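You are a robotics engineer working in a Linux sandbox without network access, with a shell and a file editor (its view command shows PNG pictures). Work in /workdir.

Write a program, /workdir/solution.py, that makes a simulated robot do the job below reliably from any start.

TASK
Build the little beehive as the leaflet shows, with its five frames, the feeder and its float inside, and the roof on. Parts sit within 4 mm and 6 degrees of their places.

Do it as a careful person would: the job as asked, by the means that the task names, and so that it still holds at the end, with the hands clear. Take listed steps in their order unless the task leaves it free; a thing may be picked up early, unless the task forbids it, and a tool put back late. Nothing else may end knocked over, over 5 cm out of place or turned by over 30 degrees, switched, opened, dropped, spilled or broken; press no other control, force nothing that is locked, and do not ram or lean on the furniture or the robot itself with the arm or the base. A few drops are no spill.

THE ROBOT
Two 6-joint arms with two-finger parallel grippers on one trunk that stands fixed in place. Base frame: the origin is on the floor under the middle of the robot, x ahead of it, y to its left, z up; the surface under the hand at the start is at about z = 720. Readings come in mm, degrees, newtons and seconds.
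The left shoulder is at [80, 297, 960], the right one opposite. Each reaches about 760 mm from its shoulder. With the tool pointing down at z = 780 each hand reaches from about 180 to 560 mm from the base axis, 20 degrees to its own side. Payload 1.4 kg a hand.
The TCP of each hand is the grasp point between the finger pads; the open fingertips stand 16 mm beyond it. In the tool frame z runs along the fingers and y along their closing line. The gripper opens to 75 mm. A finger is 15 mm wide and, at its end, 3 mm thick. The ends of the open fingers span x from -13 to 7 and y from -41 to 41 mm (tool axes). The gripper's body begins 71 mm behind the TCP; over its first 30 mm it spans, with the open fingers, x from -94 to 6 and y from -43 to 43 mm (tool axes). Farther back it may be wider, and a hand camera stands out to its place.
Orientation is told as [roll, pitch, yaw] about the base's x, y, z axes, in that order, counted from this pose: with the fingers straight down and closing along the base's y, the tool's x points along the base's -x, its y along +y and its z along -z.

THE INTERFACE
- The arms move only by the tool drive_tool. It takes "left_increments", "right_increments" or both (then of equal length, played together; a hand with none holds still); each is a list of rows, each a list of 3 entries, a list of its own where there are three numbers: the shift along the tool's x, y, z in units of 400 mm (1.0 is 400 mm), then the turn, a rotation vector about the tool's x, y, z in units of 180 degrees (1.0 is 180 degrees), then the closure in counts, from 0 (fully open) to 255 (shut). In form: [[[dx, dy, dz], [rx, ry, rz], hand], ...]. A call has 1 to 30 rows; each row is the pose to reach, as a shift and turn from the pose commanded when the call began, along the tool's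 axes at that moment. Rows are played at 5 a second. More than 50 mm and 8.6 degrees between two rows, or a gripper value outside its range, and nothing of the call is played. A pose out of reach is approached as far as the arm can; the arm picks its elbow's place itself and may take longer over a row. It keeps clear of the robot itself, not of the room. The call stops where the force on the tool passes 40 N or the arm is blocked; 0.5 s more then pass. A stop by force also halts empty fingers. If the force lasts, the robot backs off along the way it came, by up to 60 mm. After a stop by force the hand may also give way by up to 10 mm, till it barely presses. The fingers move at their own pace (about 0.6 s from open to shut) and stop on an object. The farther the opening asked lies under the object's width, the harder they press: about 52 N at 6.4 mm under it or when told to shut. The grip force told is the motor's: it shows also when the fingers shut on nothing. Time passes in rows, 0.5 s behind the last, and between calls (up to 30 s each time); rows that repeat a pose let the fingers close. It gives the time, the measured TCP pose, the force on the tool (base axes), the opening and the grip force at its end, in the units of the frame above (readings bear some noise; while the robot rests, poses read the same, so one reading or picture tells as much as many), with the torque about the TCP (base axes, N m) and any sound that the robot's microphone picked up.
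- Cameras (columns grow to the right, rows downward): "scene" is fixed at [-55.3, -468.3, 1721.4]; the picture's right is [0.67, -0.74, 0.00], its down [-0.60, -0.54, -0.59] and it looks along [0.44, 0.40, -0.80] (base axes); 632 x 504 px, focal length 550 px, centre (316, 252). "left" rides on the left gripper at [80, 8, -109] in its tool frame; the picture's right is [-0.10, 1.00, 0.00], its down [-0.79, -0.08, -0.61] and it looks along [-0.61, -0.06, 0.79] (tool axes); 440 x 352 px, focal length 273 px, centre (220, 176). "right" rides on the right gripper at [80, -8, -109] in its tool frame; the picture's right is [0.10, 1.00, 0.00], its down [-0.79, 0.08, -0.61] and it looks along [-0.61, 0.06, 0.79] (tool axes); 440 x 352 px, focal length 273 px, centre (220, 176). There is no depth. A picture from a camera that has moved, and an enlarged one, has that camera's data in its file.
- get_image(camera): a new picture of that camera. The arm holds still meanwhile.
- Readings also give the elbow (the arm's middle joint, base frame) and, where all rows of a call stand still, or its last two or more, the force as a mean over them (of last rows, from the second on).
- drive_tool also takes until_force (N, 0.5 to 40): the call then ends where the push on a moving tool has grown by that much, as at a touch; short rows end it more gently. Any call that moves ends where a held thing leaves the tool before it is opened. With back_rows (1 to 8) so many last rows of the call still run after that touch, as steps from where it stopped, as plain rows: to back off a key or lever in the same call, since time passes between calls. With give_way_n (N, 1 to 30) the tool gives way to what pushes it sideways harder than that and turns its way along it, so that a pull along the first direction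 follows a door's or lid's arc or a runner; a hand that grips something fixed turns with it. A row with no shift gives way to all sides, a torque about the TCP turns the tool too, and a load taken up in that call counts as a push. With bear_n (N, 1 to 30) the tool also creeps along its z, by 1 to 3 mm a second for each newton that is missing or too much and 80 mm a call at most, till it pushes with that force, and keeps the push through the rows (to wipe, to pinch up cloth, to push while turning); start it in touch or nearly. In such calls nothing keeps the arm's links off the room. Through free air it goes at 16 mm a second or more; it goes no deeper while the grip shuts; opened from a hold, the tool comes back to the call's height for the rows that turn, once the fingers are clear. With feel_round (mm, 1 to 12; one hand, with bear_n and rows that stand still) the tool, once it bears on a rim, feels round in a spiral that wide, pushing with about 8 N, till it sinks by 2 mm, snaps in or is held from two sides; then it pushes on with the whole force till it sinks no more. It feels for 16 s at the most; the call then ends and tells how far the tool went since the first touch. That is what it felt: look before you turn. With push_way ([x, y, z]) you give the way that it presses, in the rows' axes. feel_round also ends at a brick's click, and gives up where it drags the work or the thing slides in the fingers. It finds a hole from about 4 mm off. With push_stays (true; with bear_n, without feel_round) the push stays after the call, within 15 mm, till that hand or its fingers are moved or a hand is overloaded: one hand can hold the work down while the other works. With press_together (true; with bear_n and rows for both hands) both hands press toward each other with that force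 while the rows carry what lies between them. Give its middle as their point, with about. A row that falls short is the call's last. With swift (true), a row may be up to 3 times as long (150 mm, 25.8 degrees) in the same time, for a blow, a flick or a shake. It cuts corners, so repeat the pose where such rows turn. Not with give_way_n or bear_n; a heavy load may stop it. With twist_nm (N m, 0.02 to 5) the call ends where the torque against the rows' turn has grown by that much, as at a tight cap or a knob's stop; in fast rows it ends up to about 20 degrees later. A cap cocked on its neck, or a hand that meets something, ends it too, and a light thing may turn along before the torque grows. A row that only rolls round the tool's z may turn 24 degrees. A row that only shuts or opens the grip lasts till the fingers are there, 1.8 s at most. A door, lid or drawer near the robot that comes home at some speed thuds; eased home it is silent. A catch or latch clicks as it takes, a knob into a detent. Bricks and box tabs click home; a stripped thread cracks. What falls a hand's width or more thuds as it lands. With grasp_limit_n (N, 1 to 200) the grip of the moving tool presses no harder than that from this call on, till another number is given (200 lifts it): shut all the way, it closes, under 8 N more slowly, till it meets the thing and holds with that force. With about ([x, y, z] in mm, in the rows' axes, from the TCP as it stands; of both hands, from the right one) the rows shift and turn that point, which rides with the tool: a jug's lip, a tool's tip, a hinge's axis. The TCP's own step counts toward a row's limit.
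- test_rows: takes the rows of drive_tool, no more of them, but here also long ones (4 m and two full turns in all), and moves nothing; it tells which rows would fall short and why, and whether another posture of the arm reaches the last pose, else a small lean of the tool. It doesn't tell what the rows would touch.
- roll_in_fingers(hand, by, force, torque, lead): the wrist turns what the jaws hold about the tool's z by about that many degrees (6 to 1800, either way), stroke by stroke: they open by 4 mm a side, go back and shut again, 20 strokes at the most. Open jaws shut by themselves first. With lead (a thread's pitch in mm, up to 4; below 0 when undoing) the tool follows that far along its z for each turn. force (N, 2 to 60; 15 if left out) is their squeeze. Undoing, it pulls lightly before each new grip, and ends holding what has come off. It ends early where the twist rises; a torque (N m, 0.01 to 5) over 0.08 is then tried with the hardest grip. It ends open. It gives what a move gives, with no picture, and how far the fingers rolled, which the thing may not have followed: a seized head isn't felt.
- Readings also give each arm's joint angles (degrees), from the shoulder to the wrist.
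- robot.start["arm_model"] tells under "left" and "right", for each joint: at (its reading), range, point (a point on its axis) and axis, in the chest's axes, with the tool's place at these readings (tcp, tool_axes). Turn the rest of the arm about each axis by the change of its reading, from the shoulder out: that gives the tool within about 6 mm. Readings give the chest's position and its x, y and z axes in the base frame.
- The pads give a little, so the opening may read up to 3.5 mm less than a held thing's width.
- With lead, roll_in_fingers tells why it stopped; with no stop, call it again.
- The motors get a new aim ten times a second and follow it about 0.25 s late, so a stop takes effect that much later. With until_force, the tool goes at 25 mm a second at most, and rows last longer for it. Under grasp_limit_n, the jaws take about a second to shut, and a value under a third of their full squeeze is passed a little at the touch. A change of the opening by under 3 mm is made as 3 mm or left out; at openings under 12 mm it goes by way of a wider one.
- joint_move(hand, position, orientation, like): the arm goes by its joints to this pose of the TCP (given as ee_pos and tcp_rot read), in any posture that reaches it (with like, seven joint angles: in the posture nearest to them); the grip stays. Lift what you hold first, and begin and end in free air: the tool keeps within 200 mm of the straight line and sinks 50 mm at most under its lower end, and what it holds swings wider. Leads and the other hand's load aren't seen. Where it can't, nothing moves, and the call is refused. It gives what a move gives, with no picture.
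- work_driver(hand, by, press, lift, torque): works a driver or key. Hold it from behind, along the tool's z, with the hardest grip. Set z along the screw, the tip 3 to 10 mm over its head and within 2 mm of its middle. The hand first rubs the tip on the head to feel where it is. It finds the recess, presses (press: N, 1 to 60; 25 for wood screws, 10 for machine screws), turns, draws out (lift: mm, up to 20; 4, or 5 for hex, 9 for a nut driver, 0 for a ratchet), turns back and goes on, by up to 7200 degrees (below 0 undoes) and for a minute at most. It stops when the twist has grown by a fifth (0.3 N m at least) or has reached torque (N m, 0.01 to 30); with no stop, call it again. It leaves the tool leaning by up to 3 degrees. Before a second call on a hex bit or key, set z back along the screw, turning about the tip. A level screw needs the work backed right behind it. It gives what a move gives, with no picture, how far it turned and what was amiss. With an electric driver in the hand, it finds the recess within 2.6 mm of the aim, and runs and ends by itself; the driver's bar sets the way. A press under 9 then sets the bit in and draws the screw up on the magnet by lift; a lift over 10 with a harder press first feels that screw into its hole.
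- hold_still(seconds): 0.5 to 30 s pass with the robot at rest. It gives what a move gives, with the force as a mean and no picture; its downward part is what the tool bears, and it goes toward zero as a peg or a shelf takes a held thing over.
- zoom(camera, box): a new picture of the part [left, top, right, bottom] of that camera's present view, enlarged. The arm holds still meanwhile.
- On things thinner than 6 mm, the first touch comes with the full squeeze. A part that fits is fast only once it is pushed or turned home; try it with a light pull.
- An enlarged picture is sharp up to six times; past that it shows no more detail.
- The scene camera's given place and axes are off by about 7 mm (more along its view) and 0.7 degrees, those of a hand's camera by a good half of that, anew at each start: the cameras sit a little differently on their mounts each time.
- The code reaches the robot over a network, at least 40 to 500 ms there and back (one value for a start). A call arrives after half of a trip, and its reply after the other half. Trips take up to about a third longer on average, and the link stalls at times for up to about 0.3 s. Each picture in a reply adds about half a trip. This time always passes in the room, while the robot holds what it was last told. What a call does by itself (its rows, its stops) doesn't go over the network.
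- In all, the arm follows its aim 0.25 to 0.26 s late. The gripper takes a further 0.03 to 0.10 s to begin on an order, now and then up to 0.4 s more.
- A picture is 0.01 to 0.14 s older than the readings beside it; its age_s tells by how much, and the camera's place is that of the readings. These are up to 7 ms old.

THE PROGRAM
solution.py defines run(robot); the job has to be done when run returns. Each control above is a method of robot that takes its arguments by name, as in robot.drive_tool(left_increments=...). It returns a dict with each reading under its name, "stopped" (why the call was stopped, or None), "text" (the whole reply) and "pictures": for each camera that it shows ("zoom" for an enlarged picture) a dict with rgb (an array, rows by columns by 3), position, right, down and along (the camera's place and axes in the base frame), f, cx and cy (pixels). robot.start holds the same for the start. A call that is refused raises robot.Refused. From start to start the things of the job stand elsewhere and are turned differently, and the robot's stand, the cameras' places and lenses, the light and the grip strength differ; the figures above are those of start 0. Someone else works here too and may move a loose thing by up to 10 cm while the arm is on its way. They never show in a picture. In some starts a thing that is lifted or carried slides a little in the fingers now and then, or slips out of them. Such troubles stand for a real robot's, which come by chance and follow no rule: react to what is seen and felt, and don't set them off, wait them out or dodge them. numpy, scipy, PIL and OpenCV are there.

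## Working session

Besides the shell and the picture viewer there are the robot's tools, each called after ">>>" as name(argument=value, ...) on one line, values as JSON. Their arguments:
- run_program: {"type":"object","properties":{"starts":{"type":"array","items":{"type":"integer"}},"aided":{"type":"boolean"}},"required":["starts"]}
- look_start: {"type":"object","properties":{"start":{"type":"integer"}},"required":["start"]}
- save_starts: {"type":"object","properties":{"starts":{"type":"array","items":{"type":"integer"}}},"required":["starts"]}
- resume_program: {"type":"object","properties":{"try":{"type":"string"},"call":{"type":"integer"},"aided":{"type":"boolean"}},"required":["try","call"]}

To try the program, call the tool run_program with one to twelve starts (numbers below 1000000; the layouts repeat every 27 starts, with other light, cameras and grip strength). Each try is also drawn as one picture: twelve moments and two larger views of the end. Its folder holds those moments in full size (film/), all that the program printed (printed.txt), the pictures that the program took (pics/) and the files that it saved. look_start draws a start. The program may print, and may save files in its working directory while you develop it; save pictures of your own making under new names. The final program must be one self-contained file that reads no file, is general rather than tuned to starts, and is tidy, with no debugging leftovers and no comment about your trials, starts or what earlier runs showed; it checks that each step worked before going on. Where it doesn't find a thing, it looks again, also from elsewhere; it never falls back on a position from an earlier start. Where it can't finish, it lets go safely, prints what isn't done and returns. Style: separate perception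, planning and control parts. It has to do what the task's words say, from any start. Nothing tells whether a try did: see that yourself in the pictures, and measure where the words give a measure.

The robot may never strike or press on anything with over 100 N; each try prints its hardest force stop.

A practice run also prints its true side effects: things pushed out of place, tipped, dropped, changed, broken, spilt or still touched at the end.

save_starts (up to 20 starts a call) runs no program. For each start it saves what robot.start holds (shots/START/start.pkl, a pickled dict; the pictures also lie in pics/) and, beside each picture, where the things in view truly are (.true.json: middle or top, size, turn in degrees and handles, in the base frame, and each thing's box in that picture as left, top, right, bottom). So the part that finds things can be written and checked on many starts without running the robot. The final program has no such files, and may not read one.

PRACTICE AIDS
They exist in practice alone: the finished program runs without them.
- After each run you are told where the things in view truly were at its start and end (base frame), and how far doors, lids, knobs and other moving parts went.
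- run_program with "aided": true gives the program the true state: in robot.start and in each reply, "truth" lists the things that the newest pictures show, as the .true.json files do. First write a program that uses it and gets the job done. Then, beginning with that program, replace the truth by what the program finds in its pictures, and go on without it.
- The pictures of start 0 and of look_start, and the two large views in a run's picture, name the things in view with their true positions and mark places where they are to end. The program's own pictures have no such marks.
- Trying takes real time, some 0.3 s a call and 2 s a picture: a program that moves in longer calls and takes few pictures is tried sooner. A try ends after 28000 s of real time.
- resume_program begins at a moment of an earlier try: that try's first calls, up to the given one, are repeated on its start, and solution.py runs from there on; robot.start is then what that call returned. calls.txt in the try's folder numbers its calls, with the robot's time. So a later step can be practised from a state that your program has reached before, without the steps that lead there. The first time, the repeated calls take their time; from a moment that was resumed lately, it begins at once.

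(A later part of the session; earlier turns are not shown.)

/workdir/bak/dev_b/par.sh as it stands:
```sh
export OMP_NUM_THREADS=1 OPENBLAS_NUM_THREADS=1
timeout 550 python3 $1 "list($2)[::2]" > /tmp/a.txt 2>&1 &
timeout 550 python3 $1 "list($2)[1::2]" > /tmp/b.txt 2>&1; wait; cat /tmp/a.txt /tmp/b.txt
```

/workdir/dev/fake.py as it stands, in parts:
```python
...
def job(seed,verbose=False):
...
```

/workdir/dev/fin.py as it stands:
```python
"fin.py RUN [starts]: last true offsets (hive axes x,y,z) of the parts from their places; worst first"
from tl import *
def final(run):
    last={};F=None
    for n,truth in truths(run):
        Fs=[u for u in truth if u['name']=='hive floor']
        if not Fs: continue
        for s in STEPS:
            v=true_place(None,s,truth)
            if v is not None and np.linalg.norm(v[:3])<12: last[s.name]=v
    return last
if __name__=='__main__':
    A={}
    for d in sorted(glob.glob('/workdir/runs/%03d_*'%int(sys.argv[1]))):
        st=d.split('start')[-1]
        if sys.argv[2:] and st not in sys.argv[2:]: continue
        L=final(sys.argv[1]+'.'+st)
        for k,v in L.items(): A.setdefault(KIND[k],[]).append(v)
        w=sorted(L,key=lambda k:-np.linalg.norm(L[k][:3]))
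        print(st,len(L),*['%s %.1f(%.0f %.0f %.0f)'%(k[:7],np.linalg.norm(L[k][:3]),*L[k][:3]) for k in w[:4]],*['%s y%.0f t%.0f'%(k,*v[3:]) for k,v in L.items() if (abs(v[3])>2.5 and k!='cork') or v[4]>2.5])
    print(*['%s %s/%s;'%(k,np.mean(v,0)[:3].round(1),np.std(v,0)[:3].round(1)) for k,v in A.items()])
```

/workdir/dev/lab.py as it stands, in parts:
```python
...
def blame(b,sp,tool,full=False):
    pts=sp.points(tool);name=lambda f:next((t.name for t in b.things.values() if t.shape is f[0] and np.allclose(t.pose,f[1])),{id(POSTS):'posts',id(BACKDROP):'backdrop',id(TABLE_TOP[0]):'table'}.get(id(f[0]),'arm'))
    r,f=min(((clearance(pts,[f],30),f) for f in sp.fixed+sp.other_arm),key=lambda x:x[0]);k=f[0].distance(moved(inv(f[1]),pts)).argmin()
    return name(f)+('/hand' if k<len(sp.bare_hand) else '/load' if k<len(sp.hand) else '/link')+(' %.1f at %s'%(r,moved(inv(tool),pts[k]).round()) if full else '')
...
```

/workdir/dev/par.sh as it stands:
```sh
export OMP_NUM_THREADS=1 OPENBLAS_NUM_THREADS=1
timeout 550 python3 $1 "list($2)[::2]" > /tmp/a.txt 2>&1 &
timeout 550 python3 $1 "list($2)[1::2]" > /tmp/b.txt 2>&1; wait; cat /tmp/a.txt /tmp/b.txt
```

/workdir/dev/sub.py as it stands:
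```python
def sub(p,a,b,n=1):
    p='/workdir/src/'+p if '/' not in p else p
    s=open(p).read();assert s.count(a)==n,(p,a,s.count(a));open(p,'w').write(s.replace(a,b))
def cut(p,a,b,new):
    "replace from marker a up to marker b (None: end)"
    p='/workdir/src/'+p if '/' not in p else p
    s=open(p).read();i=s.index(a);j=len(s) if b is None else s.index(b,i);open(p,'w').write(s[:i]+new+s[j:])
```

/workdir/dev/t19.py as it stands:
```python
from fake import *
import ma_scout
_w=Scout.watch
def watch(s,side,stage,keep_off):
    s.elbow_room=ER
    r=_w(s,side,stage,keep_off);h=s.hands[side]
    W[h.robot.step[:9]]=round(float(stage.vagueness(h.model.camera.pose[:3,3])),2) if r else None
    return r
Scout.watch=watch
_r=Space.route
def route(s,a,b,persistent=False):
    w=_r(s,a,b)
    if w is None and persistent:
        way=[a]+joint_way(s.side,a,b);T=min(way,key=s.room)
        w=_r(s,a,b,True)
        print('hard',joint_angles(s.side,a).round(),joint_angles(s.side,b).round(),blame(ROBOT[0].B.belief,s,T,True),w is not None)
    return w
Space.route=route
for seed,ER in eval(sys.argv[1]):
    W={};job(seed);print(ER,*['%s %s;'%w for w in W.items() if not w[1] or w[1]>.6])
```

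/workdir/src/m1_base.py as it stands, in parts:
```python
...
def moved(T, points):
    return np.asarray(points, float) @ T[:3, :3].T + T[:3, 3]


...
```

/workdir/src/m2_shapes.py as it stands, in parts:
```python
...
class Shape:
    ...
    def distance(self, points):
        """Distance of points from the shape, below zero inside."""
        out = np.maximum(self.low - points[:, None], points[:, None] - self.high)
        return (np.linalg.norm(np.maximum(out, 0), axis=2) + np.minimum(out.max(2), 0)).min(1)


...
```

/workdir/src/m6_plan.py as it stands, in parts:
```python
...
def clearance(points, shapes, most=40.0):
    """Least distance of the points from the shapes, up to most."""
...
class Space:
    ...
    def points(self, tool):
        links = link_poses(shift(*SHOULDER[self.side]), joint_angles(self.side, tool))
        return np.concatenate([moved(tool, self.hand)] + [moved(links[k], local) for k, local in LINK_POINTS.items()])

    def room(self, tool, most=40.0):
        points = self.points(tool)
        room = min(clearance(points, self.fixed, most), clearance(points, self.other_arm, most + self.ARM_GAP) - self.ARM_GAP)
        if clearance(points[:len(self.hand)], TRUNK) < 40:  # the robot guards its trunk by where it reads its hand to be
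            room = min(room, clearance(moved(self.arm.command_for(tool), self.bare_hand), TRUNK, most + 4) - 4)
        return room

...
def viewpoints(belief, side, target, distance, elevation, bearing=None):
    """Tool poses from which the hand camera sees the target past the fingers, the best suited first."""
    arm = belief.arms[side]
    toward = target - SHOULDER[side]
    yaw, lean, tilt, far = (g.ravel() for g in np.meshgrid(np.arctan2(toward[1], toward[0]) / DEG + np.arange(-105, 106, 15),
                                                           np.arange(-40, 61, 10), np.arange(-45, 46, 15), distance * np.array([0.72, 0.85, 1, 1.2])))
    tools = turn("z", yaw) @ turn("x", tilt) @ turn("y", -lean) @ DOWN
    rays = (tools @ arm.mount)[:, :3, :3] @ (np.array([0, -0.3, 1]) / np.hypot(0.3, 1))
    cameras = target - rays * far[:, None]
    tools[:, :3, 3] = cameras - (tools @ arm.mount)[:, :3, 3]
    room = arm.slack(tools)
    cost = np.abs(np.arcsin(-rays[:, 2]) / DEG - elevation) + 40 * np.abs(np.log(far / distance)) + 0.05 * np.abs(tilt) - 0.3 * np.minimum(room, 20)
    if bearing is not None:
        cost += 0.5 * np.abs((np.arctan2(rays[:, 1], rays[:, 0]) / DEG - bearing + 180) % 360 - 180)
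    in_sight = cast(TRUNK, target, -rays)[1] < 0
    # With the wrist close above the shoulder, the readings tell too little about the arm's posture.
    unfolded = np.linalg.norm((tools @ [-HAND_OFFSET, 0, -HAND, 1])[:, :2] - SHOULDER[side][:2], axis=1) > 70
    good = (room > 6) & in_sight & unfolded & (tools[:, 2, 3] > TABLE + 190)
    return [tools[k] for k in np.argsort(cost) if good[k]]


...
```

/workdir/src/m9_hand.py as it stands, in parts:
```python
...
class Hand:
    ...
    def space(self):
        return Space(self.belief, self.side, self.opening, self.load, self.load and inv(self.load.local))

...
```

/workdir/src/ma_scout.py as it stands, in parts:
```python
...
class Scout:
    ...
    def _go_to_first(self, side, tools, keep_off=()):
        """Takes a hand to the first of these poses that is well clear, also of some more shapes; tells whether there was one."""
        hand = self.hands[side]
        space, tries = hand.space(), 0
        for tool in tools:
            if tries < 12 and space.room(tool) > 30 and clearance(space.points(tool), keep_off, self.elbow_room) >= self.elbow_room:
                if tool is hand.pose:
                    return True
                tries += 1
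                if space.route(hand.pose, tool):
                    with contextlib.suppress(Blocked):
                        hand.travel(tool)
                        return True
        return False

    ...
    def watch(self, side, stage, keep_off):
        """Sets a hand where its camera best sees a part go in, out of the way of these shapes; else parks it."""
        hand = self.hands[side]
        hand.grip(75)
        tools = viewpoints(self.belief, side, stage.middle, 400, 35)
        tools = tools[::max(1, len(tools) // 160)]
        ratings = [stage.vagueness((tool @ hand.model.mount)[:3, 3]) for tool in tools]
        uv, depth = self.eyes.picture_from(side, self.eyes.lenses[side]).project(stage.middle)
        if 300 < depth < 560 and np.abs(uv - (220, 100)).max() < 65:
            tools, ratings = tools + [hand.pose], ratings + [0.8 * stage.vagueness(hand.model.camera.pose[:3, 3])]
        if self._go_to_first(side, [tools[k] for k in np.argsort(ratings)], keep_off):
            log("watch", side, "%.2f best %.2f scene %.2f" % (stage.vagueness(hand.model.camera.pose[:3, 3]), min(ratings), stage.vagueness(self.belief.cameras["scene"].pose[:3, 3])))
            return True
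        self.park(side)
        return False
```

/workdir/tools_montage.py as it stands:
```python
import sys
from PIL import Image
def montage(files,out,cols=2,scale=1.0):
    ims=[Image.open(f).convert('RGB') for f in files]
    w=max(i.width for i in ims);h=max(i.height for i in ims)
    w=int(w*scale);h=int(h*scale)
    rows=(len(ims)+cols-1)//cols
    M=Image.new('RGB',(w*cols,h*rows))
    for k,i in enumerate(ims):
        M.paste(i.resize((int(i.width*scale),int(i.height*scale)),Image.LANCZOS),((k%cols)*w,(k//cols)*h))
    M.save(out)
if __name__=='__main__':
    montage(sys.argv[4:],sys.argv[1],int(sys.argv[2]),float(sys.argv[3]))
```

```bash
cd /workdir/dev; cat > t22.py <<'EOF'
from fake import *
import collections
_g=Scout._go_to_first
def g(s,side,tools,keep_off=()):
    r=_g(s,side,tools,keep_off)
    if not r and len(keep_off):
        h=s.hands[side];sp=h.space();C=collections.Counter()
        for T in tools:
            if sp.room(T)<=30: C['room '+blame(s.belief,sp,T) if clearance(sp.points(T),sp.fixed)<=30 else 'room arm']+=1
            elif clearance(sp.points(T),keep_off,59)<59: C['keep']+=1
            else: C['free']+=1
        print(h.robot.step,side,len(tools),dict(C))
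    return r
Scout._go_to_first=g
for seed in eval(sys.argv[1]): job(seed)
EOF
bash par.sh t22.py "[12,0,3,8]"
```

```text
frame 1 right 163 {'room arm': 90, 'room arm/hand': 5, 'keep': 61, 'room posts/hand': 5, 'room posts/link': 2}
frame 1 right 162 {'room arm': 146, 'room arm/hand': 7, 'room posts/hand': 4, 'room arm/link': 2, 'room posts/link': 2, 'keep': 1}
frame 2 right 175 {'room arm': 58, 'keep': 101, 'room posts/link': 2, 'room arm/hand': 5, 'room posts/hand': 8, 'room platform/hand': 1}
frame 2 right 175 {'room arm': 156, 'room arm/hand': 7, 'room posts/hand': 8, 'room posts/link': 1, 'keep': 1, 'room platform/hand': 1, 'room arm/link': 1}
float left 198 {'room posts/hand': 54, 'room arm': 129, 'room posts/link': 4, 'keep': 6, 'room arm/hand': 5}
float left 197 {'room posts/hand': 60, 'keep': 129, 'room posts/link': 4, 'room arm': 4}
12 ok 425,320 55s 266 
float left 197 {'room posts/hand': 45, 'room arm': 113, 'room posts/link': 8, 'keep': 29, 'room arm/hand': 2}
float left 196 {'room posts/hand': 49, 'keep': 137, 'room posts/link': 8, 'room arm': 2}
cork right 167 {'room arm': 99, 'room posts/hand': 11, 'keep': 46, 'room posts/link': 5, 'room platform/hand': 5, 'room arm/hand': 1}
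cork right 166 {'room arm': 144, 'room arm/hand': 16, 'room posts/hand': 3, 'room posts/link': 2, 'room platform/hand': 1}
3 ok 425,320 45s 275 
cork right 163 {'keep': 107, 'room arm': 35, 'room posts/link': 3, 'room posts/hand': 14, 'room crown board/hand': 1, 'room platform/hand': 2, 'room arm/hand': 1}
cork right 162 {'room arm': 141, 'room posts/link': 2, 'room posts/hand': 3, 'room arm/hand': 15, 'room arm/link': 1}
roof left 165 {'room posts/hand': 31, 'keep': 129, 'room arm': 4, 'room posts/link': 1}
roof left 165 {'room posts/hand': 30, 'keep': 130, 'room arm': 4, 'room posts/link': 1}
0 ok 475,370 56s 279 
frame 1 right 192 {'keep': 14, 'room arm': 165, 'room backdrop/hand': 2, 'room posts/hand': 5, 'room posts/link': 4, 'room arm/hand': 2}
frame 1 right 191 {'room arm': 176, 'room arm/hand': 7, 'room arm/link': 3, 'room posts/hand': 1, 'room posts/link': 4}
cork right 169 {'room arm': 72, 'keep': 83, 'room posts/hand': 4, 'room platform/hand': 5, 'room arm/hand': 1, 'room posts/link': 4}
cork right 168 {'room arm': 154, 'room posts/hand': 3, 'room arm/hand': 8, 'room platform/hand': 1, 'room arm/link': 1, 'room posts/link': 1}
8 ok 375,220 56s 305 
```

```bash
cd /workdir/dev; cat > /tmp/e5.py <<'EOF'
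import sys;sys.path.insert(0,'/workdir/dev')
from sub import *
sub('m6_plan.py','np.array([0.72, 0.85, 1, 1.2])','np.array([0.8, 1, 1.2, 1.45])')
sub('m6_plan.py','''    return [tools[k] for k in np.argsort(cost) if good[k]]
''','''    return tools[good][np.argsort(cost[good])]
''')
sub('ma_scout.py','''            if tries < 12 and space.room(tool) > 30 and clearance(space.points(tool), keep_off, self.elbow_room) >= self.elbow_room:
''','''            points = space.points(tool)
            if tries < 12 and clearance(points, space.fixed, 30) >= 30 and clearance(points, keep_off, self.elbow_room) >= self.elbow_room and space.room(tool) > 17:
''')
sub('ma_scout.py','''        tools = tools[::max(1, len(tools) // 160)]
''','''        for shape, T in keep_off + hand.space().other_arm + TRUNK:
            corners = moved(inv(T), HAND_CORNERS[::3] @ tools[:, :3, :3].transpose(0, 2, 1) + tools[:, None, :3, 3])
            outside = np.maximum(np.maximum(shape.bounds[0] - corners, corners - shape.bounds[1]), 0)
            tools = tools[np.linalg.norm(outside, axis=2).min(1) > self.elbow_room * (shape not in (PLATFORM, POSTS))] if shape is not POSTS else tools
        tools = list(tools[::max(1, len(tools) // 160)])
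''')
EOF
python3 /tmp/e5.py; bash par.sh t19.py "[(s,59) for s in (5,12,7,0,3,8)]"
```

```text
5 ok 375,170 34s 282 
59 end wall  0.8; back wall 0.9; front wal 0.66; entrance  1.81; runner 1 0.67; feeder 0.68; float None; cork 1.31;
hard [104. -33. 116.  81.  30.  89.] [-70.  -5.  80.  75.  -0.  -0.] arm/hand 26.6 at [-22.  44.   2.] True
7 ok 475,170 43s 282 
59 back wall 0.77; front wal 0.67; entrance  4.1; runner 1 0.7; feeder 0.78; cork 1.11;
3 ok 425,320 39s 275 
59 back wall 0.81; entrance  1.27; runner 1 0.69; frame 5 0.68; feeder 1.09; float None; cork None;
hard [-88.  -9. 123.  74. -42. -80.] [70. -5. 80. 75.  0.  0.] arm/hand -27.3 at [-94. -58. -71.] True
12 ok 425,320 42s 266 
59 back wall 0.63; entrance  1.18; feeder 1.39; float None; cork 1.82;
0 ok 475,370 44s 283 
59 back wall 0.71; entrance  1.25; runner 1 0.68; feeder 1.13; cork 1.32;
8 ok 375,220 49s 304 
59 front wal 0.85; entrance  1.05; runner 2 0.75; cork None;
```

```bash
cd /workdir/dev; cat > /tmp/e6.py <<'EOF'
import sys;sys.path.insert(0,'/workdir/dev')
from sub import *
cut('ma_scout.py','''        for shape, T in keep_off + hand.space()''','''        tools = list(tools[::''','''        for corner in HAND_CORNERS[::3]:
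            places = (tools @ np.r_[corner, 1])[:, :3]
            apart = [shape.distance(moved(inv(T), places)) for shape, T in keep_off + hand.space().other_arm]
            tools = tools[np.min(apart, axis=0) > self.elbow_room]
''')
sub('ma_scout.py','''            if tries < 12 and clearance(points, space.fixed, 30) >= 30 and clearance(points, keep_off, self.elbow_room) >= self.elbow_room and space.room(tool) > 17:
''','''            clear = clearance(points, space.fixed, 30) >= 30 and clearance(points, keep_off, self.elbow_room) >= self.elbow_room
            if tries < 12 and clear and space.room(tool) > 17:
''')
EOF
python3 /tmp/e6.py; bash par.sh t19.py "[(s,59) for s in (5,12,20,21,22,23,24,25,26,27,28,29,30,31)]"
```

```text
5 ok 375,170 34s 282 
59 end wall  0.8; back wall 0.9; front wal 0.66; entrance  1.81; runner 1 0.67; feeder 0.68; float None; cork 1.31;
20 ok 525,220 52s 277 
59 entrance  4.31; runner 1 0.68; feeder 0.65; cork 1.26;
22 ok 475,220 47s 267 
59 end wall  0.68; entrance  5.0; runner 1 0.67; feeder 0.78; cork 1.14;
24 ok 375,220 32s 280 
59 back wall 0.88; front wal 0.66; entrance  1.32; runner 1 0.7; frame 5 0.64; feeder 0.81; float None; cork 1.39;
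26 ok 525,270 42s 285 
59 entrance  4.1; runner 1 0.67; feeder 0.68; cork 1.38;
hard [-90. -12. 123.  69. -40. -92.] [70. -5. 80. 75.  0.  0.] arm/hand -24.5 at [-94. -68. -59.] True
28 ok 475,370 32s 279 end wal[site 12 [ 346  120 -152]] crown b[aside crown board left 351 [390 750]] {('END', 'crown board', 'set_aside', 'take', 'take'): -24, ('END', 'roof', 'install', 'take', 'take'): -2}
59 back wall 0.74; entrance  1.31; runner 1 0.69; frame 5 0.65; feeder 0.74; float None; cork 1.19;
30 ok 375,220 31s 267 
59 end wall  0.68; back wall 0.86; front wal 0.68; entrance  1.31; runner 1 0.68; feeder 0.81; float 1.09; cork 1.29;
12 ok 425,320 40s 269 
59 back wall 0.63; entrance  1.18; feeder 1.24; float None; cork 1.82;
hard [ 86.   4. 102.  56.  38. 111.] [-70.  -5.  80.  75.  -0.  -0.] arm/hand -8.3 at [-9. 37. 14.] True
21 ok 375,320 45s 283 
59 back wall 0.77; entrance  1.11; frame 5 0.67; feeder 1.14; float 1.08; cork 2.62;
23 ok 375,320 31s 269 end wal[site 13 [ 342  131 -145]] {('END', 'roof', 'install', 'take', 'take'): -6}
59 back wall 0.69; entrance  1.17; runner 1 0.7; frame 5 0.61; feeder 0.86; float 1.26; cork None;
hard [107. -33. 116.  81.  30.  89.] [-70.  -5.  80.  75.  -0.  -0.] arm/hand 4.8 at [-10.  43.   6.] True
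25 ok 425,170 35s 272 
59 back wall 0.74; front wal 0.67; entrance  4.1; runner 1 0.68; feeder 0.79; float 0.62; cork 1.15;
hard [-91. -14. 125.  73. -40. -96.] [-57.  54.  76.  63.  10. -38.] platform/hand -5.5 at [  6. -19.  16.] True
27 ok 375,320 35s 282 
59 back wall 0.79; entrance  1.31; runner 1 0.68; frame 5 0.65; feeder 0.74; float 0.67; cork 1.45;
29 ok 525,170 52s 291 
59 end wall  0.68; back wall 0.63; entrance  None; runner 1 0.68; feeder 0.64; cork 1.23;
31 ok 425,370 32s 277 
59 front wal 0.77; entrance  1.03; runner 2 0.67; feeder 0.62; float 0.81; cork 1.43;
```

>>> run_program(starts=[54,56,57,58,59,60,61,62,63,64,66,67], aided=true)

```text
start 54: the program ran to its end; ended at 1220 s after 812 calls; force stops 0; side effects: none; picture: runs/031_start54/film.png
truly, at the start (base frame, mm): hive floor middle [484.0, 206.0, 785.0], turned 179.0 degrees; hive end wall middle [475.0, 580.0, 785.0], turned -90.0 degrees; hive end wall middle [475.0, 543.0, 785.0], turned -90.0 degrees; hive front wall middle [475.0, 499.0, 785.0], turned 0.0 degrees; hive back wall middle [475.0, 446.0, 785.0], turned 0.0 degrees; notched runner middle [475.0, 403.0, 743.0], turned 0.0 degrees; notched runner middle [475.0, 370.0, 743.0], turned 0.0 degrees; comb frame middle [505.0, 28.0, 774.0], turned -90.0 degrees; comb frame middle [505.0, -12.0, 774.0], turned -90.0 degrees; comb frame middle [505.0, -52.0, 774.0], turned -90.0 degrees; comb frame middle [505.0, -92.0, 774.0], turned -90.0 degrees; comb frame middle [505.0, -132.0, 774.0], turned -90.0 degrees; syrup feeder middle [505.0, -172.0, 774.0], turned -90.0 degrees; feeder float middle [348.0, -11.0, 726.0], turned -3.0 degrees; entrance block middle [309.0, 352.0, 735.0], turned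 -97.0 degrees; crown board middle [557.0, 755.0, 734.0], turned 158.0 degrees
truly, at the end (base frame, mm): hive floor middle [350.0, 170.0, 785.0], turned -152.0 degrees; hive end wall middle [265.0, 103.0, 792.0], turned -152.0 degrees; hive back wall middle [392.0, 91.0, 792.0], turned -152.0 degrees; crown board middle [361.0, 151.0, 859.0], turned 28.0 degrees; feed hole cork middle [361.0, 150.0, 858.0], turned 51.0 degrees; hive roof middle [361.0, 152.0, 867.0], turned -152.0 degrees
74 the floor has been moved
494 the frame 4 has slipped out of the fingers
done

start 56: the program ran to its end; ended at 1211 s after 825 calls; force stops 0; side effects: none; picture: runs/031_start56/film.png
truly, at the start (base frame, mm): hive floor middle [441.0, 184.0, 785.0], turned 97.0 degrees; hive end wall middle [475.0, 580.0, 785.0], turned -90.0 degrees; hive end wall middle [475.0, 543.0, 785.0], turned -90.0 degrees; hive front wall middle [475.0, 499.0, 785.0], turned 0.0 degrees; hive back wall middle [475.0, 446.0, 785.0], turned 0.0 degrees; notched runner middle [475.0, 403.0, 743.0], turned 0.0 degrees; notched runner middle [475.0, 370.0, 743.0], turned 0.0 degrees; comb frame middle [505.0, 28.0, 774.0], turned -90.0 degrees; comb frame middle [505.0, -12.0, 774.0], turned -90.0 degrees; comb frame middle [505.0, -52.0, 774.0], turned -90.0 degrees; comb frame middle [505.0, -92.0, 774.0], turned -90.0 degrees; comb frame middle [505.0, -132.0, 774.0], turned -90.0 degrees; syrup feeder middle [505.0, -172.0, 774.0], turned -90.0 degrees; feeder float middle [290.0, -266.0, 726.0], turned 158.0 degrees; entrance block middle [291.0, 599.0, 735.0], turned 76.0 degrees; crown board middle [513.0, 765.0, 734.0], turned 152.0 degrees
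truly, at the end (base frame, mm): hive floor middle [356.0, 200.0, 785.0], turned -152.0 degrees; hive end wall middle [270.0, 135.0, 792.0], turned -152.0 degrees; hive front wall middle [331.0, 244.0, 792.0], turned 28.0 degrees; entrance block middle [325.0, 260.0, 750.0], turned 28.0 degrees; crown board middle [364.0, 183.0, 859.0], turned 28.0 degrees; feed hole cork middle [365.0, 183.0, 858.0], turned -141.0 degrees; hive roof middle [364.0, 184.0, 867.0], turned 28.0 degrees
378 no way to bring the runner 2 to its place
378 no way to bring the runner 2 to its place
378 no way to bring the runner 2 to its place
378 no way to bring the runner 2 to its place
378 no way to bring the runner 2 to its place
378 no way to bring the runner 2 to its place
378 the runner 2 stays 4.4 mm and 0.1 degrees from its place
done

start 57: the program ran to its end; ended at 1039 s after 805 calls; force stops 0; side effects: none; picture: runs/031_start57/film.png
truly, at the start (base frame, mm): hive floor middle [409.0, 161.0, 785.0], turned 170.0 degrees; hive end wall middle [425.0, 530.0, 785.0], turned -90.0 degrees; hive end wall middle [425.0, 493.0, 785.0], turned -90.0 degrees; hive front wall middle [425.0, 449.0, 785.0], turned 0.0 degrees; hive back wall middle [425.0, 396.0, 785.0], turned 0.0 degrees; notched runner middle [425.0, 353.0, 743.0], turned 0.0 degrees; notched runner middle [425.0, 320.0, 743.0], turned 0.0 degrees; comb frame middle [455.0, -22.0, 774.0], turned -90.0 degrees; comb frame middle [455.0, -62.0, 774.0], turned -90.0 degrees; comb frame middle [455.0, -102.0, 774.0], turned -90.0 degrees; comb frame middle [455.0, -142.0, 774.0], turned -90.0 degrees; comb frame middle [455.0, -182.0, 774.0], turned -90.0 degrees; syrup feeder middle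 [455.0, -222.0, 774.0], turned -90.0 degrees; feeder float middle [277.0, -261.0, 726.0], turned 108.0 degrees; entrance block middle [230.0, 275.0, 735.0], turned 112.0 degrees; crown board middle [573.0, 744.0, 734.0], turned -155.0 degrees
truly, at the end (base frame, mm): hive floor middle [340.0, 114.0, 785.0], turned -152.0 degrees; hive front wall middle [317.0, 160.0, 792.0], turned 28.0 degrees; entrance block middle [308.0, 175.0, 750.0], turned -152.0 degrees; crown board middle [350.0, 98.0, 859.0], turned -152.0 degrees; feed hole cork middle [351.0, 97.0, 858.0], turned 46.0 degrees; hive roof middle [351.0, 98.0, 867.0], turned 28.0 degrees
679 no way to bring the float to its place
679 no way to bring the float to its place
679 no way to bring the float to its place
679 no way to bring the float to its place
679 no way to bring the float to its place
679 no way to bring the float to its place
679 the float stays 3.9 mm and 0.2 degrees from its place
679 no way to bring the float to its place
679 no way to bring the float to its place
679 no way to bring the float to its place
679 no way to bring the float to its place
679 no way to bring the float to its place
679 no way to bring the float to its place
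679 no way to bring the float to its place
679 the float stays 3.9 mm and 0.2 degrees from its place
done

start 58: the program ran to its end; ended at 1251 s after 782 calls; force stops 0; side effects: none; picture: runs/031_start58/film.png
truly, at the start (base frame, mm): hive floor middle [420.0, 146.0, 785.0], turned -95.0 degrees; hive end wall middle [425.0, 530.0, 785.0], turned -90.0 degrees; hive end wall middle [425.0, 493.0, 785.0], turned -90.0 degrees; hive front wall middle [425.0, 449.0, 785.0], turned 0.0 degrees; hive back wall middle [425.0, 396.0, 785.0], turned 0.0 degrees; notched runner middle [425.0, 353.0, 743.0], turned 0.0 degrees; notched runner middle [425.0, 320.0, 743.0], turned 0.0 degrees; comb frame middle [455.0, -22.0, 774.0], turned -90.0 degrees; comb frame middle [455.0, -62.0, 774.0], turned -90.0 degrees; comb frame middle [455.0, -102.0, 774.0], turned -90.0 degrees; comb frame middle [455.0, -142.0, 774.0], turned -90.0 degrees; comb frame middle [455.0, -182.0, 774.0], turned -90.0 degrees; syrup feeder middle [455.0, -222.0, 774.0], turned -90.0 degrees; feeder float middle [279.0, -66.0, 726.0], turned 123.0 degrees; entrance block middle [241.0, 377.0, 735.0], turned -153.0 degrees; crown board middle [479.0, 719.0, 734.0], turned 161.0 degrees
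truly, at the end (base frame, mm): hive floor middle [412.0, 148.0, 785.0], turned -94.0 degrees; hive end wall middle [439.0, 252.0, 792.0], turned -94.0 degrees; hive front wall middle [362.0, 150.0, 792.0], turned 86.0 degrees; entrance block middle [344.0, 152.0, 750.0], turned 86.0 degrees; crown board middle [432.0, 147.0, 859.0], turned 86.0 degrees; feed hole cork middle [433.0, 147.0, 858.0], turned -155.0 degrees; hive roof middle [432.0, 148.0, 867.0], turned -93.0 degrees
649 the crown board has slipped out of the fingers
662 the crown board has been moved
done

start 59: the program ran to its end; ended at 1015 s after 799 calls; force stops 0; side effects: none; picture: runs/031_start59/film.png
truly, at the start (base frame, mm): hive floor middle [293.0, 14.0, 785.0], turned -86.0 degrees; hive end wall middle [375.0, 380.0, 785.0], turned -90.0 degrees; hive end wall middle [375.0, 343.0, 785.0], turned -90.0 degrees; hive front wall middle [375.0, 299.0, 785.0], turned 0.0 degrees; hive back wall middle [375.0, 246.0, 785.0], turned 0.0 degrees; notched runner middle [375.0, 203.0, 743.0], turned 0.0 degrees; notched runner middle [375.0, 170.0, 743.0], turned 0.0 degrees; comb frame middle [405.0, -172.0, 774.0], turned -90.0 degrees; comb frame middle [405.0, -212.0, 774.0], turned -90.0 degrees; comb frame middle [405.0, -252.0, 774.0], turned -90.0 degrees; comb frame middle [405.0, -292.0, 774.0], turned -90.0 degrees; comb frame middle [405.0, -332.0, 774.0], turned -90.0 degrees; syrup feeder middle [405.0, -372.0, 774.0], turned -90.0 degrees; feeder float middle [247.0, -292.0, 726.0], turned -180.0 degrees; entrance block middle [193.0, 360.0, 735.0], turned -31.0 degrees; crown board middle [442.0, 559.0, 734.0], turned -117.0 degrees
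truly, at the end (base frame, mm): hive floor middle [324.0, 15.0, 785.0], turned -164.0 degrees; hive end wall middle [227.0, -33.0, 792.0], turned -164.0 degrees; comb frame middle [345.0, 2.0, 794.0], turned 15.0 degrees; crown board middle [329.0, -3.0, 859.0], turned -164.0 degrees; feed hole cork middle [329.0, -3.0, 858.0], turned -64.0 degrees; hive roof middle [328.0, -2.0, 867.0], turned -164.0 degrees
done

start 60: the program ran to its end; ended at 907 s after 614 calls; force stops 0; side effects: none; picture: runs/031_start60/film.png
truly, at the start (base frame, mm): hive floor middle [373.0, 181.0, 785.0], turned -91.0 degrees; hive end wall middle [375.0, 580.0, 785.0], turned -90.0 degrees; hive end wall middle [375.0, 543.0, 785.0], turned -90.0 degrees; hive front wall middle [375.0, 499.0, 785.0], turned 0.0 degrees; hive back wall middle [375.0, 446.0, 785.0], turned 0.0 degrees; notched runner middle [375.0, 403.0, 743.0], turned 0.0 degrees; notched runner middle [375.0, 370.0, 743.0], turned 0.0 degrees; comb frame middle [405.0, 28.0, 774.0], turned -90.0 degrees; comb frame middle [405.0, -12.0, 774.0], turned -90.0 degrees; comb frame middle [405.0, -52.0, 774.0], turned -90.0 degrees; comb frame middle [405.0, -92.0, 774.0], turned -90.0 degrees; comb frame middle [405.0, -132.0, 774.0], turned -90.0 degrees; syrup feeder middle [405.0, -172.0, 774.0], turned -90.0 degrees; feeder float middle [211.0, -1.0, 726.0], turned 29.0 degrees; entrance block middle [187.0, 105.0, 735.0], turned 57.0 degrees; feed hole cork middle [244.0, -100.0, 732.0], turned -127.0 degrees
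truly, at the end (base frame, mm): hive floor middle [323.0, 214.0, 785.0], turned -140.0 degrees; hive end wall middle [415.0, 268.0, 792.0], turned -140.0 degrees; hive end wall middle [254.0, 131.0, 792.0], turned -140.0 degrees; hive front wall middle [291.0, 253.0, 792.0], turned 40.0 degrees; hive back wall middle [381.0, 148.0, 792.0], turned -140.0 degrees; notched runner middle [295.0, 248.0, 828.0], turned 40.0 degrees; notched runner middle [378.0, 152.0, 828.0], turned 40.0 degrees; comb frame middle [394.0, 248.0, 795.0], turned -139.0 degrees; comb frame middle [370.0, 229.0, 795.0], turned -139.0 degrees; comb frame middle [348.0, 210.0, 795.0], turned -139.0 degrees; comb frame middle [325.0, 191.0, 795.0], turned -139.0 degrees; comb frame middle [301.0, 172.0, 795.0], turned -139.0 degrees; syrup feeder middle [297.0, -210.0, 741.0], turned 33.0 degrees; feeder float middle [211.0, -1.0, 726.0], turned 29.0 degrees; entrance block middle [279.0, 266.0, 750.0], turned -140.0 degrees; crown board middle [370.0, 747.0, 734.0], turned 31.0 degrees
596 the feeder has slipped out of the fingers
611 FAILED feeder Lost("can't find the feeder")

start 61: the program ran to its end; ended at 1234 s after 831 calls; force stops 0; side effects: none; picture: runs/031_start61/film.png
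truly, at the start (base frame, mm): hive floor middle [465.0, -10.0, 785.0], turned 178.0 degrees; hive end wall middle [475.0, 380.0, 785.0], turned -90.0 degrees; hive end wall middle [475.0, 343.0, 785.0], turned -90.0 degrees; hive front wall middle [475.0, 299.0, 785.0], turned 0.0 degrees; hive back wall middle [475.0, 246.0, 785.0], turned 0.0 degrees; notched runner middle [475.0, 203.0, 743.0], turned 0.0 degrees; notched runner middle [475.0, 170.0, 743.0], turned 0.0 degrees; comb frame middle [505.0, -172.0, 774.0], turned -90.0 degrees; comb frame middle [505.0, -212.0, 774.0], turned -90.0 degrees; comb frame middle [505.0, -252.0, 774.0], turned -90.0 degrees; comb frame middle [505.0, -292.0, 774.0], turned -90.0 degrees; comb frame middle [505.0, -332.0, 774.0], turned -90.0 degrees; syrup feeder middle [505.0, -372.0, 774.0], turned -90.0 degrees; feeder float middle [285.0, 4.0, 726.0], turned -7.0 degrees; entrance block middle [296.0, 374.0, 735.0], turned 107.0 degrees; crown board middle [500.0, 566.0, 734.0], turned -52.0 degrees
truly, at the end (base frame, mm): hive floor middle [339.0, 18.0, 785.0], turned -173.0 degrees; hive back wall middle [352.0, -69.0, 792.0], turned -173.0 degrees; comb frame middle [328.0, -3.0, 794.0], turned 7.0 degrees; crown board middle [343.0, -1.0, 859.0], turned -173.0 degrees; hive roof middle [343.0, -1.0, 867.0], turned -173.0 degrees
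done

start 62: the program ran to its end; ended at 1202 s after 841 calls; force stops 0; side effects: none; picture: runs/031_start62/film.png
truly, at the start (base frame, mm): hive floor middle [400.0, 49.0, 785.0], turned -100.0 degrees; hive end wall middle [375.0, 430.0, 785.0], turned -90.0 degrees; hive end wall middle [375.0, 393.0, 785.0], turned -90.0 degrees; hive front wall middle [375.0, 349.0, 785.0], turned 0.0 degrees; hive back wall middle [375.0, 296.0, 785.0], turned 0.0 degrees; notched runner middle [375.0, 253.0, 743.0], turned 0.0 degrees; notched runner middle [375.0, 220.0, 743.0], turned 0.0 degrees; comb frame middle [405.0, -122.0, 774.0], turned -90.0 degrees; comb frame middle [405.0, -162.0, 774.0], turned -90.0 degrees; comb frame middle [405.0, -202.0, 774.0], turned -90.0 degrees; comb frame middle [405.0, -242.0, 774.0], turned -90.0 degrees; comb frame middle [405.0, -282.0, 774.0], turned -90.0 degrees; syrup feeder middle [405.0, -322.0, 774.0], turned -90.0 degrees; feeder float middle [215.0, -296.0, 726.0], turned -119.0 degrees; entrance block middle [187.0, 229.0, 735.0], turned 114.0 degrees; crown board middle [373.0, 632.0, 734.0], turned 35.0 degrees
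truly, at the end (base frame, mm): hive floor middle [394.0, 51.0, 785.0], turned -99.0 degrees; hive front wall middle [345.0, 59.0, 792.0], turned 81.0 degrees; entrance block middle [327.0, 63.0, 750.0], turned 81.0 degrees; crown board middle [414.0, 48.0, 859.0], turned -100.0 degrees; feed hole cork middle [413.0, 48.0, 858.0], turned 19.0 degrees; hive roof middle [414.0, 49.0, 867.0], turned -100.0 degrees
94 the fingers didn't shut on the cork
102 the fingers didn't shut on the cork
110 the fingers didn't shut on the cork
113 the cork has been moved
714 no way to bring the float to its place
714 no way to bring the float to its place
714 no way to bring the float to its place
714 no way to bring the float to its place
714 no way to bring the float to its place
done

start 63: the program ran to its end; ended at 1304 s after 769 calls; force stops 0; side effects: none; picture: runs/031_start63/film.png
truly, at the start (base frame, mm): hive floor middle [514.0, 162.0, 785.0], turned 105.0 degrees; hive end wall middle [475.0, 530.0, 785.0], turned -90.0 degrees; hive end wall middle [475.0, 493.0, 785.0], turned -90.0 degrees; hive front wall middle [475.0, 450.0, 785.0], turned 0.0 degrees; hive back wall middle [475.0, 397.0, 785.0], turned 0.0 degrees; notched runner middle [475.0, 353.0, 743.0], turned 0.0 degrees; notched runner middle [475.0, 320.0, 743.0], turned 0.0 degrees; comb frame middle [505.0, -22.0, 774.0], turned -90.0 degrees; comb frame middle [505.0, -62.0, 774.0], turned -90.0 degrees; comb frame middle [505.0, -102.0, 774.0], turned -90.0 degrees; comb frame middle [505.0, -142.0, 774.0], turned -90.0 degrees; comb frame middle [505.0, -182.0, 774.0], turned -90.0 degrees; syrup feeder middle [505.0, -222.0, 774.0], turned -90.0 degrees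; feeder float middle [333.0, 31.0, 726.0], turned -28.0 degrees; entrance block middle [321.0, 479.0, 735.0], turned -152.0 degrees; crown board middle [414.0, 715.0, 734.0], turned 37.0 degrees
truly, at the end (base frame, mm): hive floor middle [369.0, 144.0, 785.0], turned -96.0 degrees; hive end wall middle [376.0, 37.0, 792.0], turned -96.0 degrees; crown board middle [386.0, 142.0, 859.0], turned 84.0 degrees; feed hole cork middle [386.0, 142.0, 858.0], turned 115.0 degrees; hive roof middle [387.0, 143.0, 867.0], turned 84.0 degrees
done

start 64: the program ran to its end; ended at 1127 s after 849 calls; force stops 0; side effects: none; picture: runs/031_start64/film.png
truly, at the start (base frame, mm): hive floor middle [520.0, 43.0, 785.0], turned -83.0 degrees; hive end wall middle [525.0, 430.0, 785.0], turned -90.0 degrees; hive end wall middle [525.0, 393.0, 785.0], turned -90.0 degrees; hive front wall middle [525.0, 349.0, 785.0], turned 0.0 degrees; hive back wall middle [525.0, 296.0, 785.0], turned 0.0 degrees; notched runner middle [525.0, 253.0, 743.0], turned 0.0 degrees; notched runner middle [525.0, 220.0, 743.0], turned 0.0 degrees; comb frame middle [555.0, -122.0, 774.0], turned -90.0 degrees; comb frame middle [555.0, -162.0, 774.0], turned -90.0 degrees; comb frame middle [555.0, -202.0, 774.0], turned -90.0 degrees; comb frame middle [555.0, -242.0, 774.0], turned -90.0 degrees; comb frame middle [555.0, -282.0, 774.0], turned -90.0 degrees; syrup feeder middle [555.0, -322.0, 774.0], turned -90.0 degrees; feeder float middle [335.0, -220.0, 726.0], turned -25.0 degrees; entrance block middle [321.0, 324.0, 735.0], turned 87.0 degrees; crown board middle [456.0, 598.0, 734.0], turned 8.0 degrees
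truly, at the end (base frame, mm): hive floor middle [408.0, 32.0, 785.0], turned -174.0 degrees; hive front wall middle [404.0, 82.0, 792.0], turned 6.0 degrees; hive back wall middle [420.0, -56.0, 792.0], turned -174.0 degrees; crown board middle [411.0, 13.0, 859.0], turned -174.0 degrees; feed hole cork middle [411.0, 12.0, 858.0], turned 171.0 degrees; hive roof middle [411.0, 15.0, 867.0], turned 6.0 degrees
736 no way to bring the float to its place
736 no way to bring the float to its place
736 no way to bring the float to its place
736 no way to bring the float to its place
736 no way to bring the float to its place
736 no way to bring the float to its place
736 the float stays 4.0 mm and 1.4 degrees from its place
736 no way to bring the float to its place
736 no way to bring the float to its place
736 no way to bring the float to its place
736 no way to bring the float to its place
736 no way to bring the float to its place
736 no way to bring the float to its place
736 no way to bring the float to its place
736 the float stays 4.0 mm and 1.4 degrees from its place
done

start 66: the program ran to its end; ended at 1183 s after 745 calls; force stops 0; side effects: none; picture: runs/031_start66/film.png
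truly, at the start (base frame, mm): hive floor middle [371.0, 152.0, 785.0], turned -18.0 degrees; hive end wall middle [425.0, 530.0, 785.0], turned -90.0 degrees; hive end wall middle [425.0, 493.0, 785.0], turned -90.0 degrees; hive front wall middle [425.0, 450.0, 785.0], turned 0.0 degrees; hive back wall middle [425.0, 397.0, 785.0], turned 0.0 degrees; notched runner middle [425.0, 353.0, 743.0], turned 0.0 degrees; notched runner middle [425.0, 320.0, 743.0], turned 0.0 degrees; comb frame middle [455.0, -22.0, 774.0], turned -90.0 degrees; comb frame middle [455.0, -62.0, 774.0], turned -90.0 degrees; comb frame middle [455.0, -102.0, 774.0], turned -90.0 degrees; comb frame middle [455.0, -142.0, 774.0], turned -90.0 degrees; comb frame middle [455.0, -182.0, 774.0], turned -90.0 degrees; syrup feeder middle [455.0, -222.0, 774.0], turned -90.0 degrees; feeder float middle [319.0, -146.0, 726.0], turned -91.0 degrees; entrance block middle [255.0, 539.0, 735.0], turned 88.0 degrees; crown board middle [414.0, 719.0, 734.0], turned 64.0 degrees
truly, at the end (base frame, mm): hive floor middle [380.0, 138.0, 785.0], turned -94.0 degrees; hive end wall middle [408.0, 242.0, 792.0], turned -94.0 degrees; hive front wall middle [330.0, 142.0, 792.0], turned 86.0 degrees; entrance block middle [312.0, 142.0, 750.0], turned -94.0 degrees; crown board middle [398.0, 137.0, 859.0], turned -94.0 degrees; feed hole cork middle [399.0, 137.0, 858.0], turned 86.0 degrees; hive roof middle [399.0, 138.0, 867.0], turned 86.0 degrees
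80 the floor has been moved
done

start 67: the program ran to its end; ended at 1166 s after 778 calls; force stops 0; side effects: none; picture: runs/031_start67/film.png
truly, at the start (base frame, mm): hive floor middle [353.0, 139.0, 785.0], turned -88.0 degrees; hive end wall middle [375.0, 530.0, 785.0], turned -90.0 degrees; hive end wall middle [375.0, 493.0, 785.0], turned -90.0 degrees; hive front wall middle [375.0, 449.0, 785.0], turned 0.0 degrees; hive back wall middle [375.0, 396.0, 785.0], turned 0.0 degrees; notched runner middle [375.0, 353.0, 743.0], turned 0.0 degrees; notched runner middle [375.0, 320.0, 743.0], turned 0.0 degrees; comb frame middle [405.0, -22.0, 774.0], turned -90.0 degrees; comb frame middle [405.0, -62.0, 774.0], turned -90.0 degrees; comb frame middle [405.0, -102.0, 774.0], turned -90.0 degrees; comb frame middle [405.0, -142.0, 774.0], turned -90.0 degrees; comb frame middle [405.0, -182.0, 774.0], turned -90.0 degrees; syrup feeder middle [405.0, -222.0, 774.0], turned -90.0 degrees; feeder float middle [262.0, -97.0, 726.0], turned -138.0 degrees; entrance block middle [205.0, 145.0, 735.0], turned 99.0 degrees; crown board middle [331.0, 718.0, 734.0], turned 96.0 degrees
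truly, at the end (base frame, mm): hive floor middle [369.0, 138.0, 785.0], turned -98.0 degrees; hive end wall middle [402.0, 241.0, 792.0], turned -98.0 degrees; hive front wall middle [319.0, 145.0, 792.0], turned 82.0 degrees; entrance block middle [302.0, 147.0, 750.0], turned -98.0 degrees; crown board middle [388.0, 135.0, 859.0], turned 82.0 degrees; feed hole cork middle [388.0, 135.0, 858.0], turned -16.0 degrees; hive roof middle [389.0, 135.0, 867.0], turned -98.0 degrees
done
```

```bash
cd /workdir/dev; python3 fin.py 31; awk '$1>585' ../runs/031_start60/log.txt | cut -c1-200 | head -20; grep drive ../runs/031_start60/looks.txt | tail -12 | cut -c1-150
```

```text
54 15 crown b 3.0(-1 3 0) runner  2.4(-2 2 0) frame 1 2.3(-1 2 0) entranc 2.0(-1 2 0)
56 16 float 3.2(-1 -3 1) end wal 2.1(0 -2 -0) frame 5 2.0(-1 -2 0) back wa 2.0(-2 -1 -0)
57 15 float 3.9(-4 -0 1) frame 2 2.7(-2 1 1) frame 4 2.7(-2 -1 1) frame 5 2.5(-2 -1 1) runner 2 y0 t5
58 16 frame 4 2.9(2 2 1) frame 3 2.8(1 2 1) frame 5 2.6(1 2 1) end wal 2.5(0 2 -0) runner 2 y0 t4
59 15 feeder 2.7(-2 -1 0) runner  2.5(-3 0 0) float 2.2(-2 -0 1) front w 2.0(-2 0 -0)
60 12 runner  2.3(-2 -1 0) back wa 2.3(-2 -1 -0) frame 4 2.2(-2 -0 1) frame 3 2.1(-2 0 1) runner 2 y0 t5
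61 15 back wa 2.5(-2 -1 -0) frame 5 2.4(-2 -0 0) float 2.4(-2 1 1) frame 1 2.3(-2 0 0) runner 2 y0 t4
62 15 end wal 2.5(-0 2 -0) back wa 2.3(2 -0 -0) float 2.0(2 0 1) frame 3 2.0(2 1 0) runner 2 y0 t6
63 15 float 2.4(1 2 1) crown b 2.0(0 -2 0) frame 1 2.0(1 1 0) frame 2 1.8(2 0 0) runner 2 y0 t5
64 15 feeder 3.0(-3 -1 1) runner  3.0(-2 -2 0) frame 3 2.9(-2 -1 1) frame 1 2.8(-2 0 1) runner 1 y0 t6
66 16 frame 3 2.0(2 -1 0) end wal 1.7(1 2 -0) runner  1.7(1 -1 0) end wal 1.5(1 1 -0)
67 17 end wal 2.1(-1 2 -0) float 2.1(-2 0 1) feeder 1.8(-1 1 0) entranc 1.8(0 2 0)
end wall [-0.   0.4 -0.2]/[0.6 1.1 0. ]; back wall [-0.6 -0.6 -0.2]/[1.5 0.6 0. ]; front wall [-0.4  0.3 -0.2]/[1.1 0.5 0. ]; entrance block [-0.2  1.1  0.3]/[0.7 0.5 0. ]; runner [-0.5  0.   0.1]/[1.4 0.9 0. ]; frame [-0.4  0.3  0.7]/[1.3 1.  0.5]; feeder [-0.7  0.2  0.4]/[1.5 1.  0.4]; float [-0.7  0.1  0.6]/[1.8 1.2 0. ]; crown board [-0.4  0.1  0.3]/[0.7 1.2 0. ]; cork [-0.1  0.5  0.5]/[0.3 0.8 0. ]; roof [0.2 1.1 0.5]/[0. 0. 0.];
586 !!  ['head pan, tilt: [5.7, 65.5]']
586 watch left 1.37 best 0.76 scene 1.74
587 !!  ['head pan, tilt: [5.7, 65.5]']
588 !!  ['head pan, tilt: [5.7, 65.5]']
590 !!  ['head pan, tilt: [5.7, 65.5]']
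591 !!  ['head pan, tilt: [5.7, 65.5]']
592 reach feeder -0.7 1.1 -0.4 0.1 0.1 -0.1
593 !!  ['head pan, tilt: [5.7, 65.5]']
594 !!  ['head pan, tilt: [5.7, 65.5]']
595 in hand 21.2 0.3 -0.1 -0.1 -0.5 0.3 0.2
596 !! stopped in row 4 (right hand): the held thing left the tool; the commanded pose is now the measured one ['head pan, tilt: [5.7, 65.5]']
596 PRINT the feeder has slipped out of the fingers
597 !!  ['head pan, tilt: [5.7, 65.5]']
600 choose feeder 0.03/348 0.03/369 0.02/370
601 !!  ['head pan, tilt: [5.7, 65.5]']
602 !!  ['head pan, tilt: [5.7, 65.5]']
603 !!  ['head pan, tilt: [5.7, 65.5]']
605 choose feeder 0.03/135 0.02/147 0.04/151
606 !!  ['head pan, tilt: [5.7, 65.5]']
608 choose feeder 0.01/363 0.01/371 0.01/386
588 drive right 18 [396.2, -174.6, 861.6] [0.3, 0.0, 2.1] 34.1  ['head pan, tilt: [5.7, 65.5]']
590 drive right 2 [396.0, -173.2, 845.1] [-0.1, 0.0, 2.4] 34.1  ['head pan, tilt: [5.7, 65.5]']
591 drive right 5 [395.5, -170.0, 820.2] [0.7, 0.2, 2.3] 34.1  ['head pan, tilt: [5.7, 65.5]']
593 drive right 3 [395.4, -170.4, 819.2] [-2.4, 0.3, 1.9] 21.2  ['head pan, tilt: [5.7, 65.5]']
594 drive right 9 [394.8, -170.6, 855.8] [-2.7, -0.6, -2.2] 21.2  ['head pan, tilt: [5.7, 65.5]']
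596 drive right 27 [397.7, -162.2, 994.6] [-1.0, -0.9, -0.6] 0.0 stopped in row 4 (right hand): the held thing left the tool; the commanded pose is no
597 drive right 2 [398.0, -162.0, 1013.7] [-1.4, -1.5, -1.9] 0.0  ['head pan, tilt: [5.7, 65.5]']
601 drive left 21 [160.6, 584.8, 1121.1] [-0.2, -2.0, -3.9] 74.8  ['head pan, tilt: [5.7, 65.5]']
602 drive right 3 [397.7, -161.6, 1013.6] [0.6, -0.2, 0.4] 75.0  ['head pan, tilt: [5.7, 65.5]']
603 drive right 21 [357.2, -153.3, 940.3] [-0.1, -0.6, 0.7] 75.0  ['head pan, tilt: [5.7, 65.5]']
606 drive right 11 [404.6, -245.2, 932.2] [-3.1, -0.5, -1.1] 75.0  ['head pan, tilt: [5.7, 65.5]']
609 drive right 18 [341.9, -134.1, 931.2] [3.5, 1.1, 1.1] 75.0  ['head pan, tilt: [5.7, 65.5]']
```

```bash
cd /workdir/runs/031_start60; python3 /workdir/tools_montage.py /workdir/v/a.png 3 0.9 $(ls pics/*.png | sort -t/ -k2 -n | tail -6)
```

```text
(no output)
```

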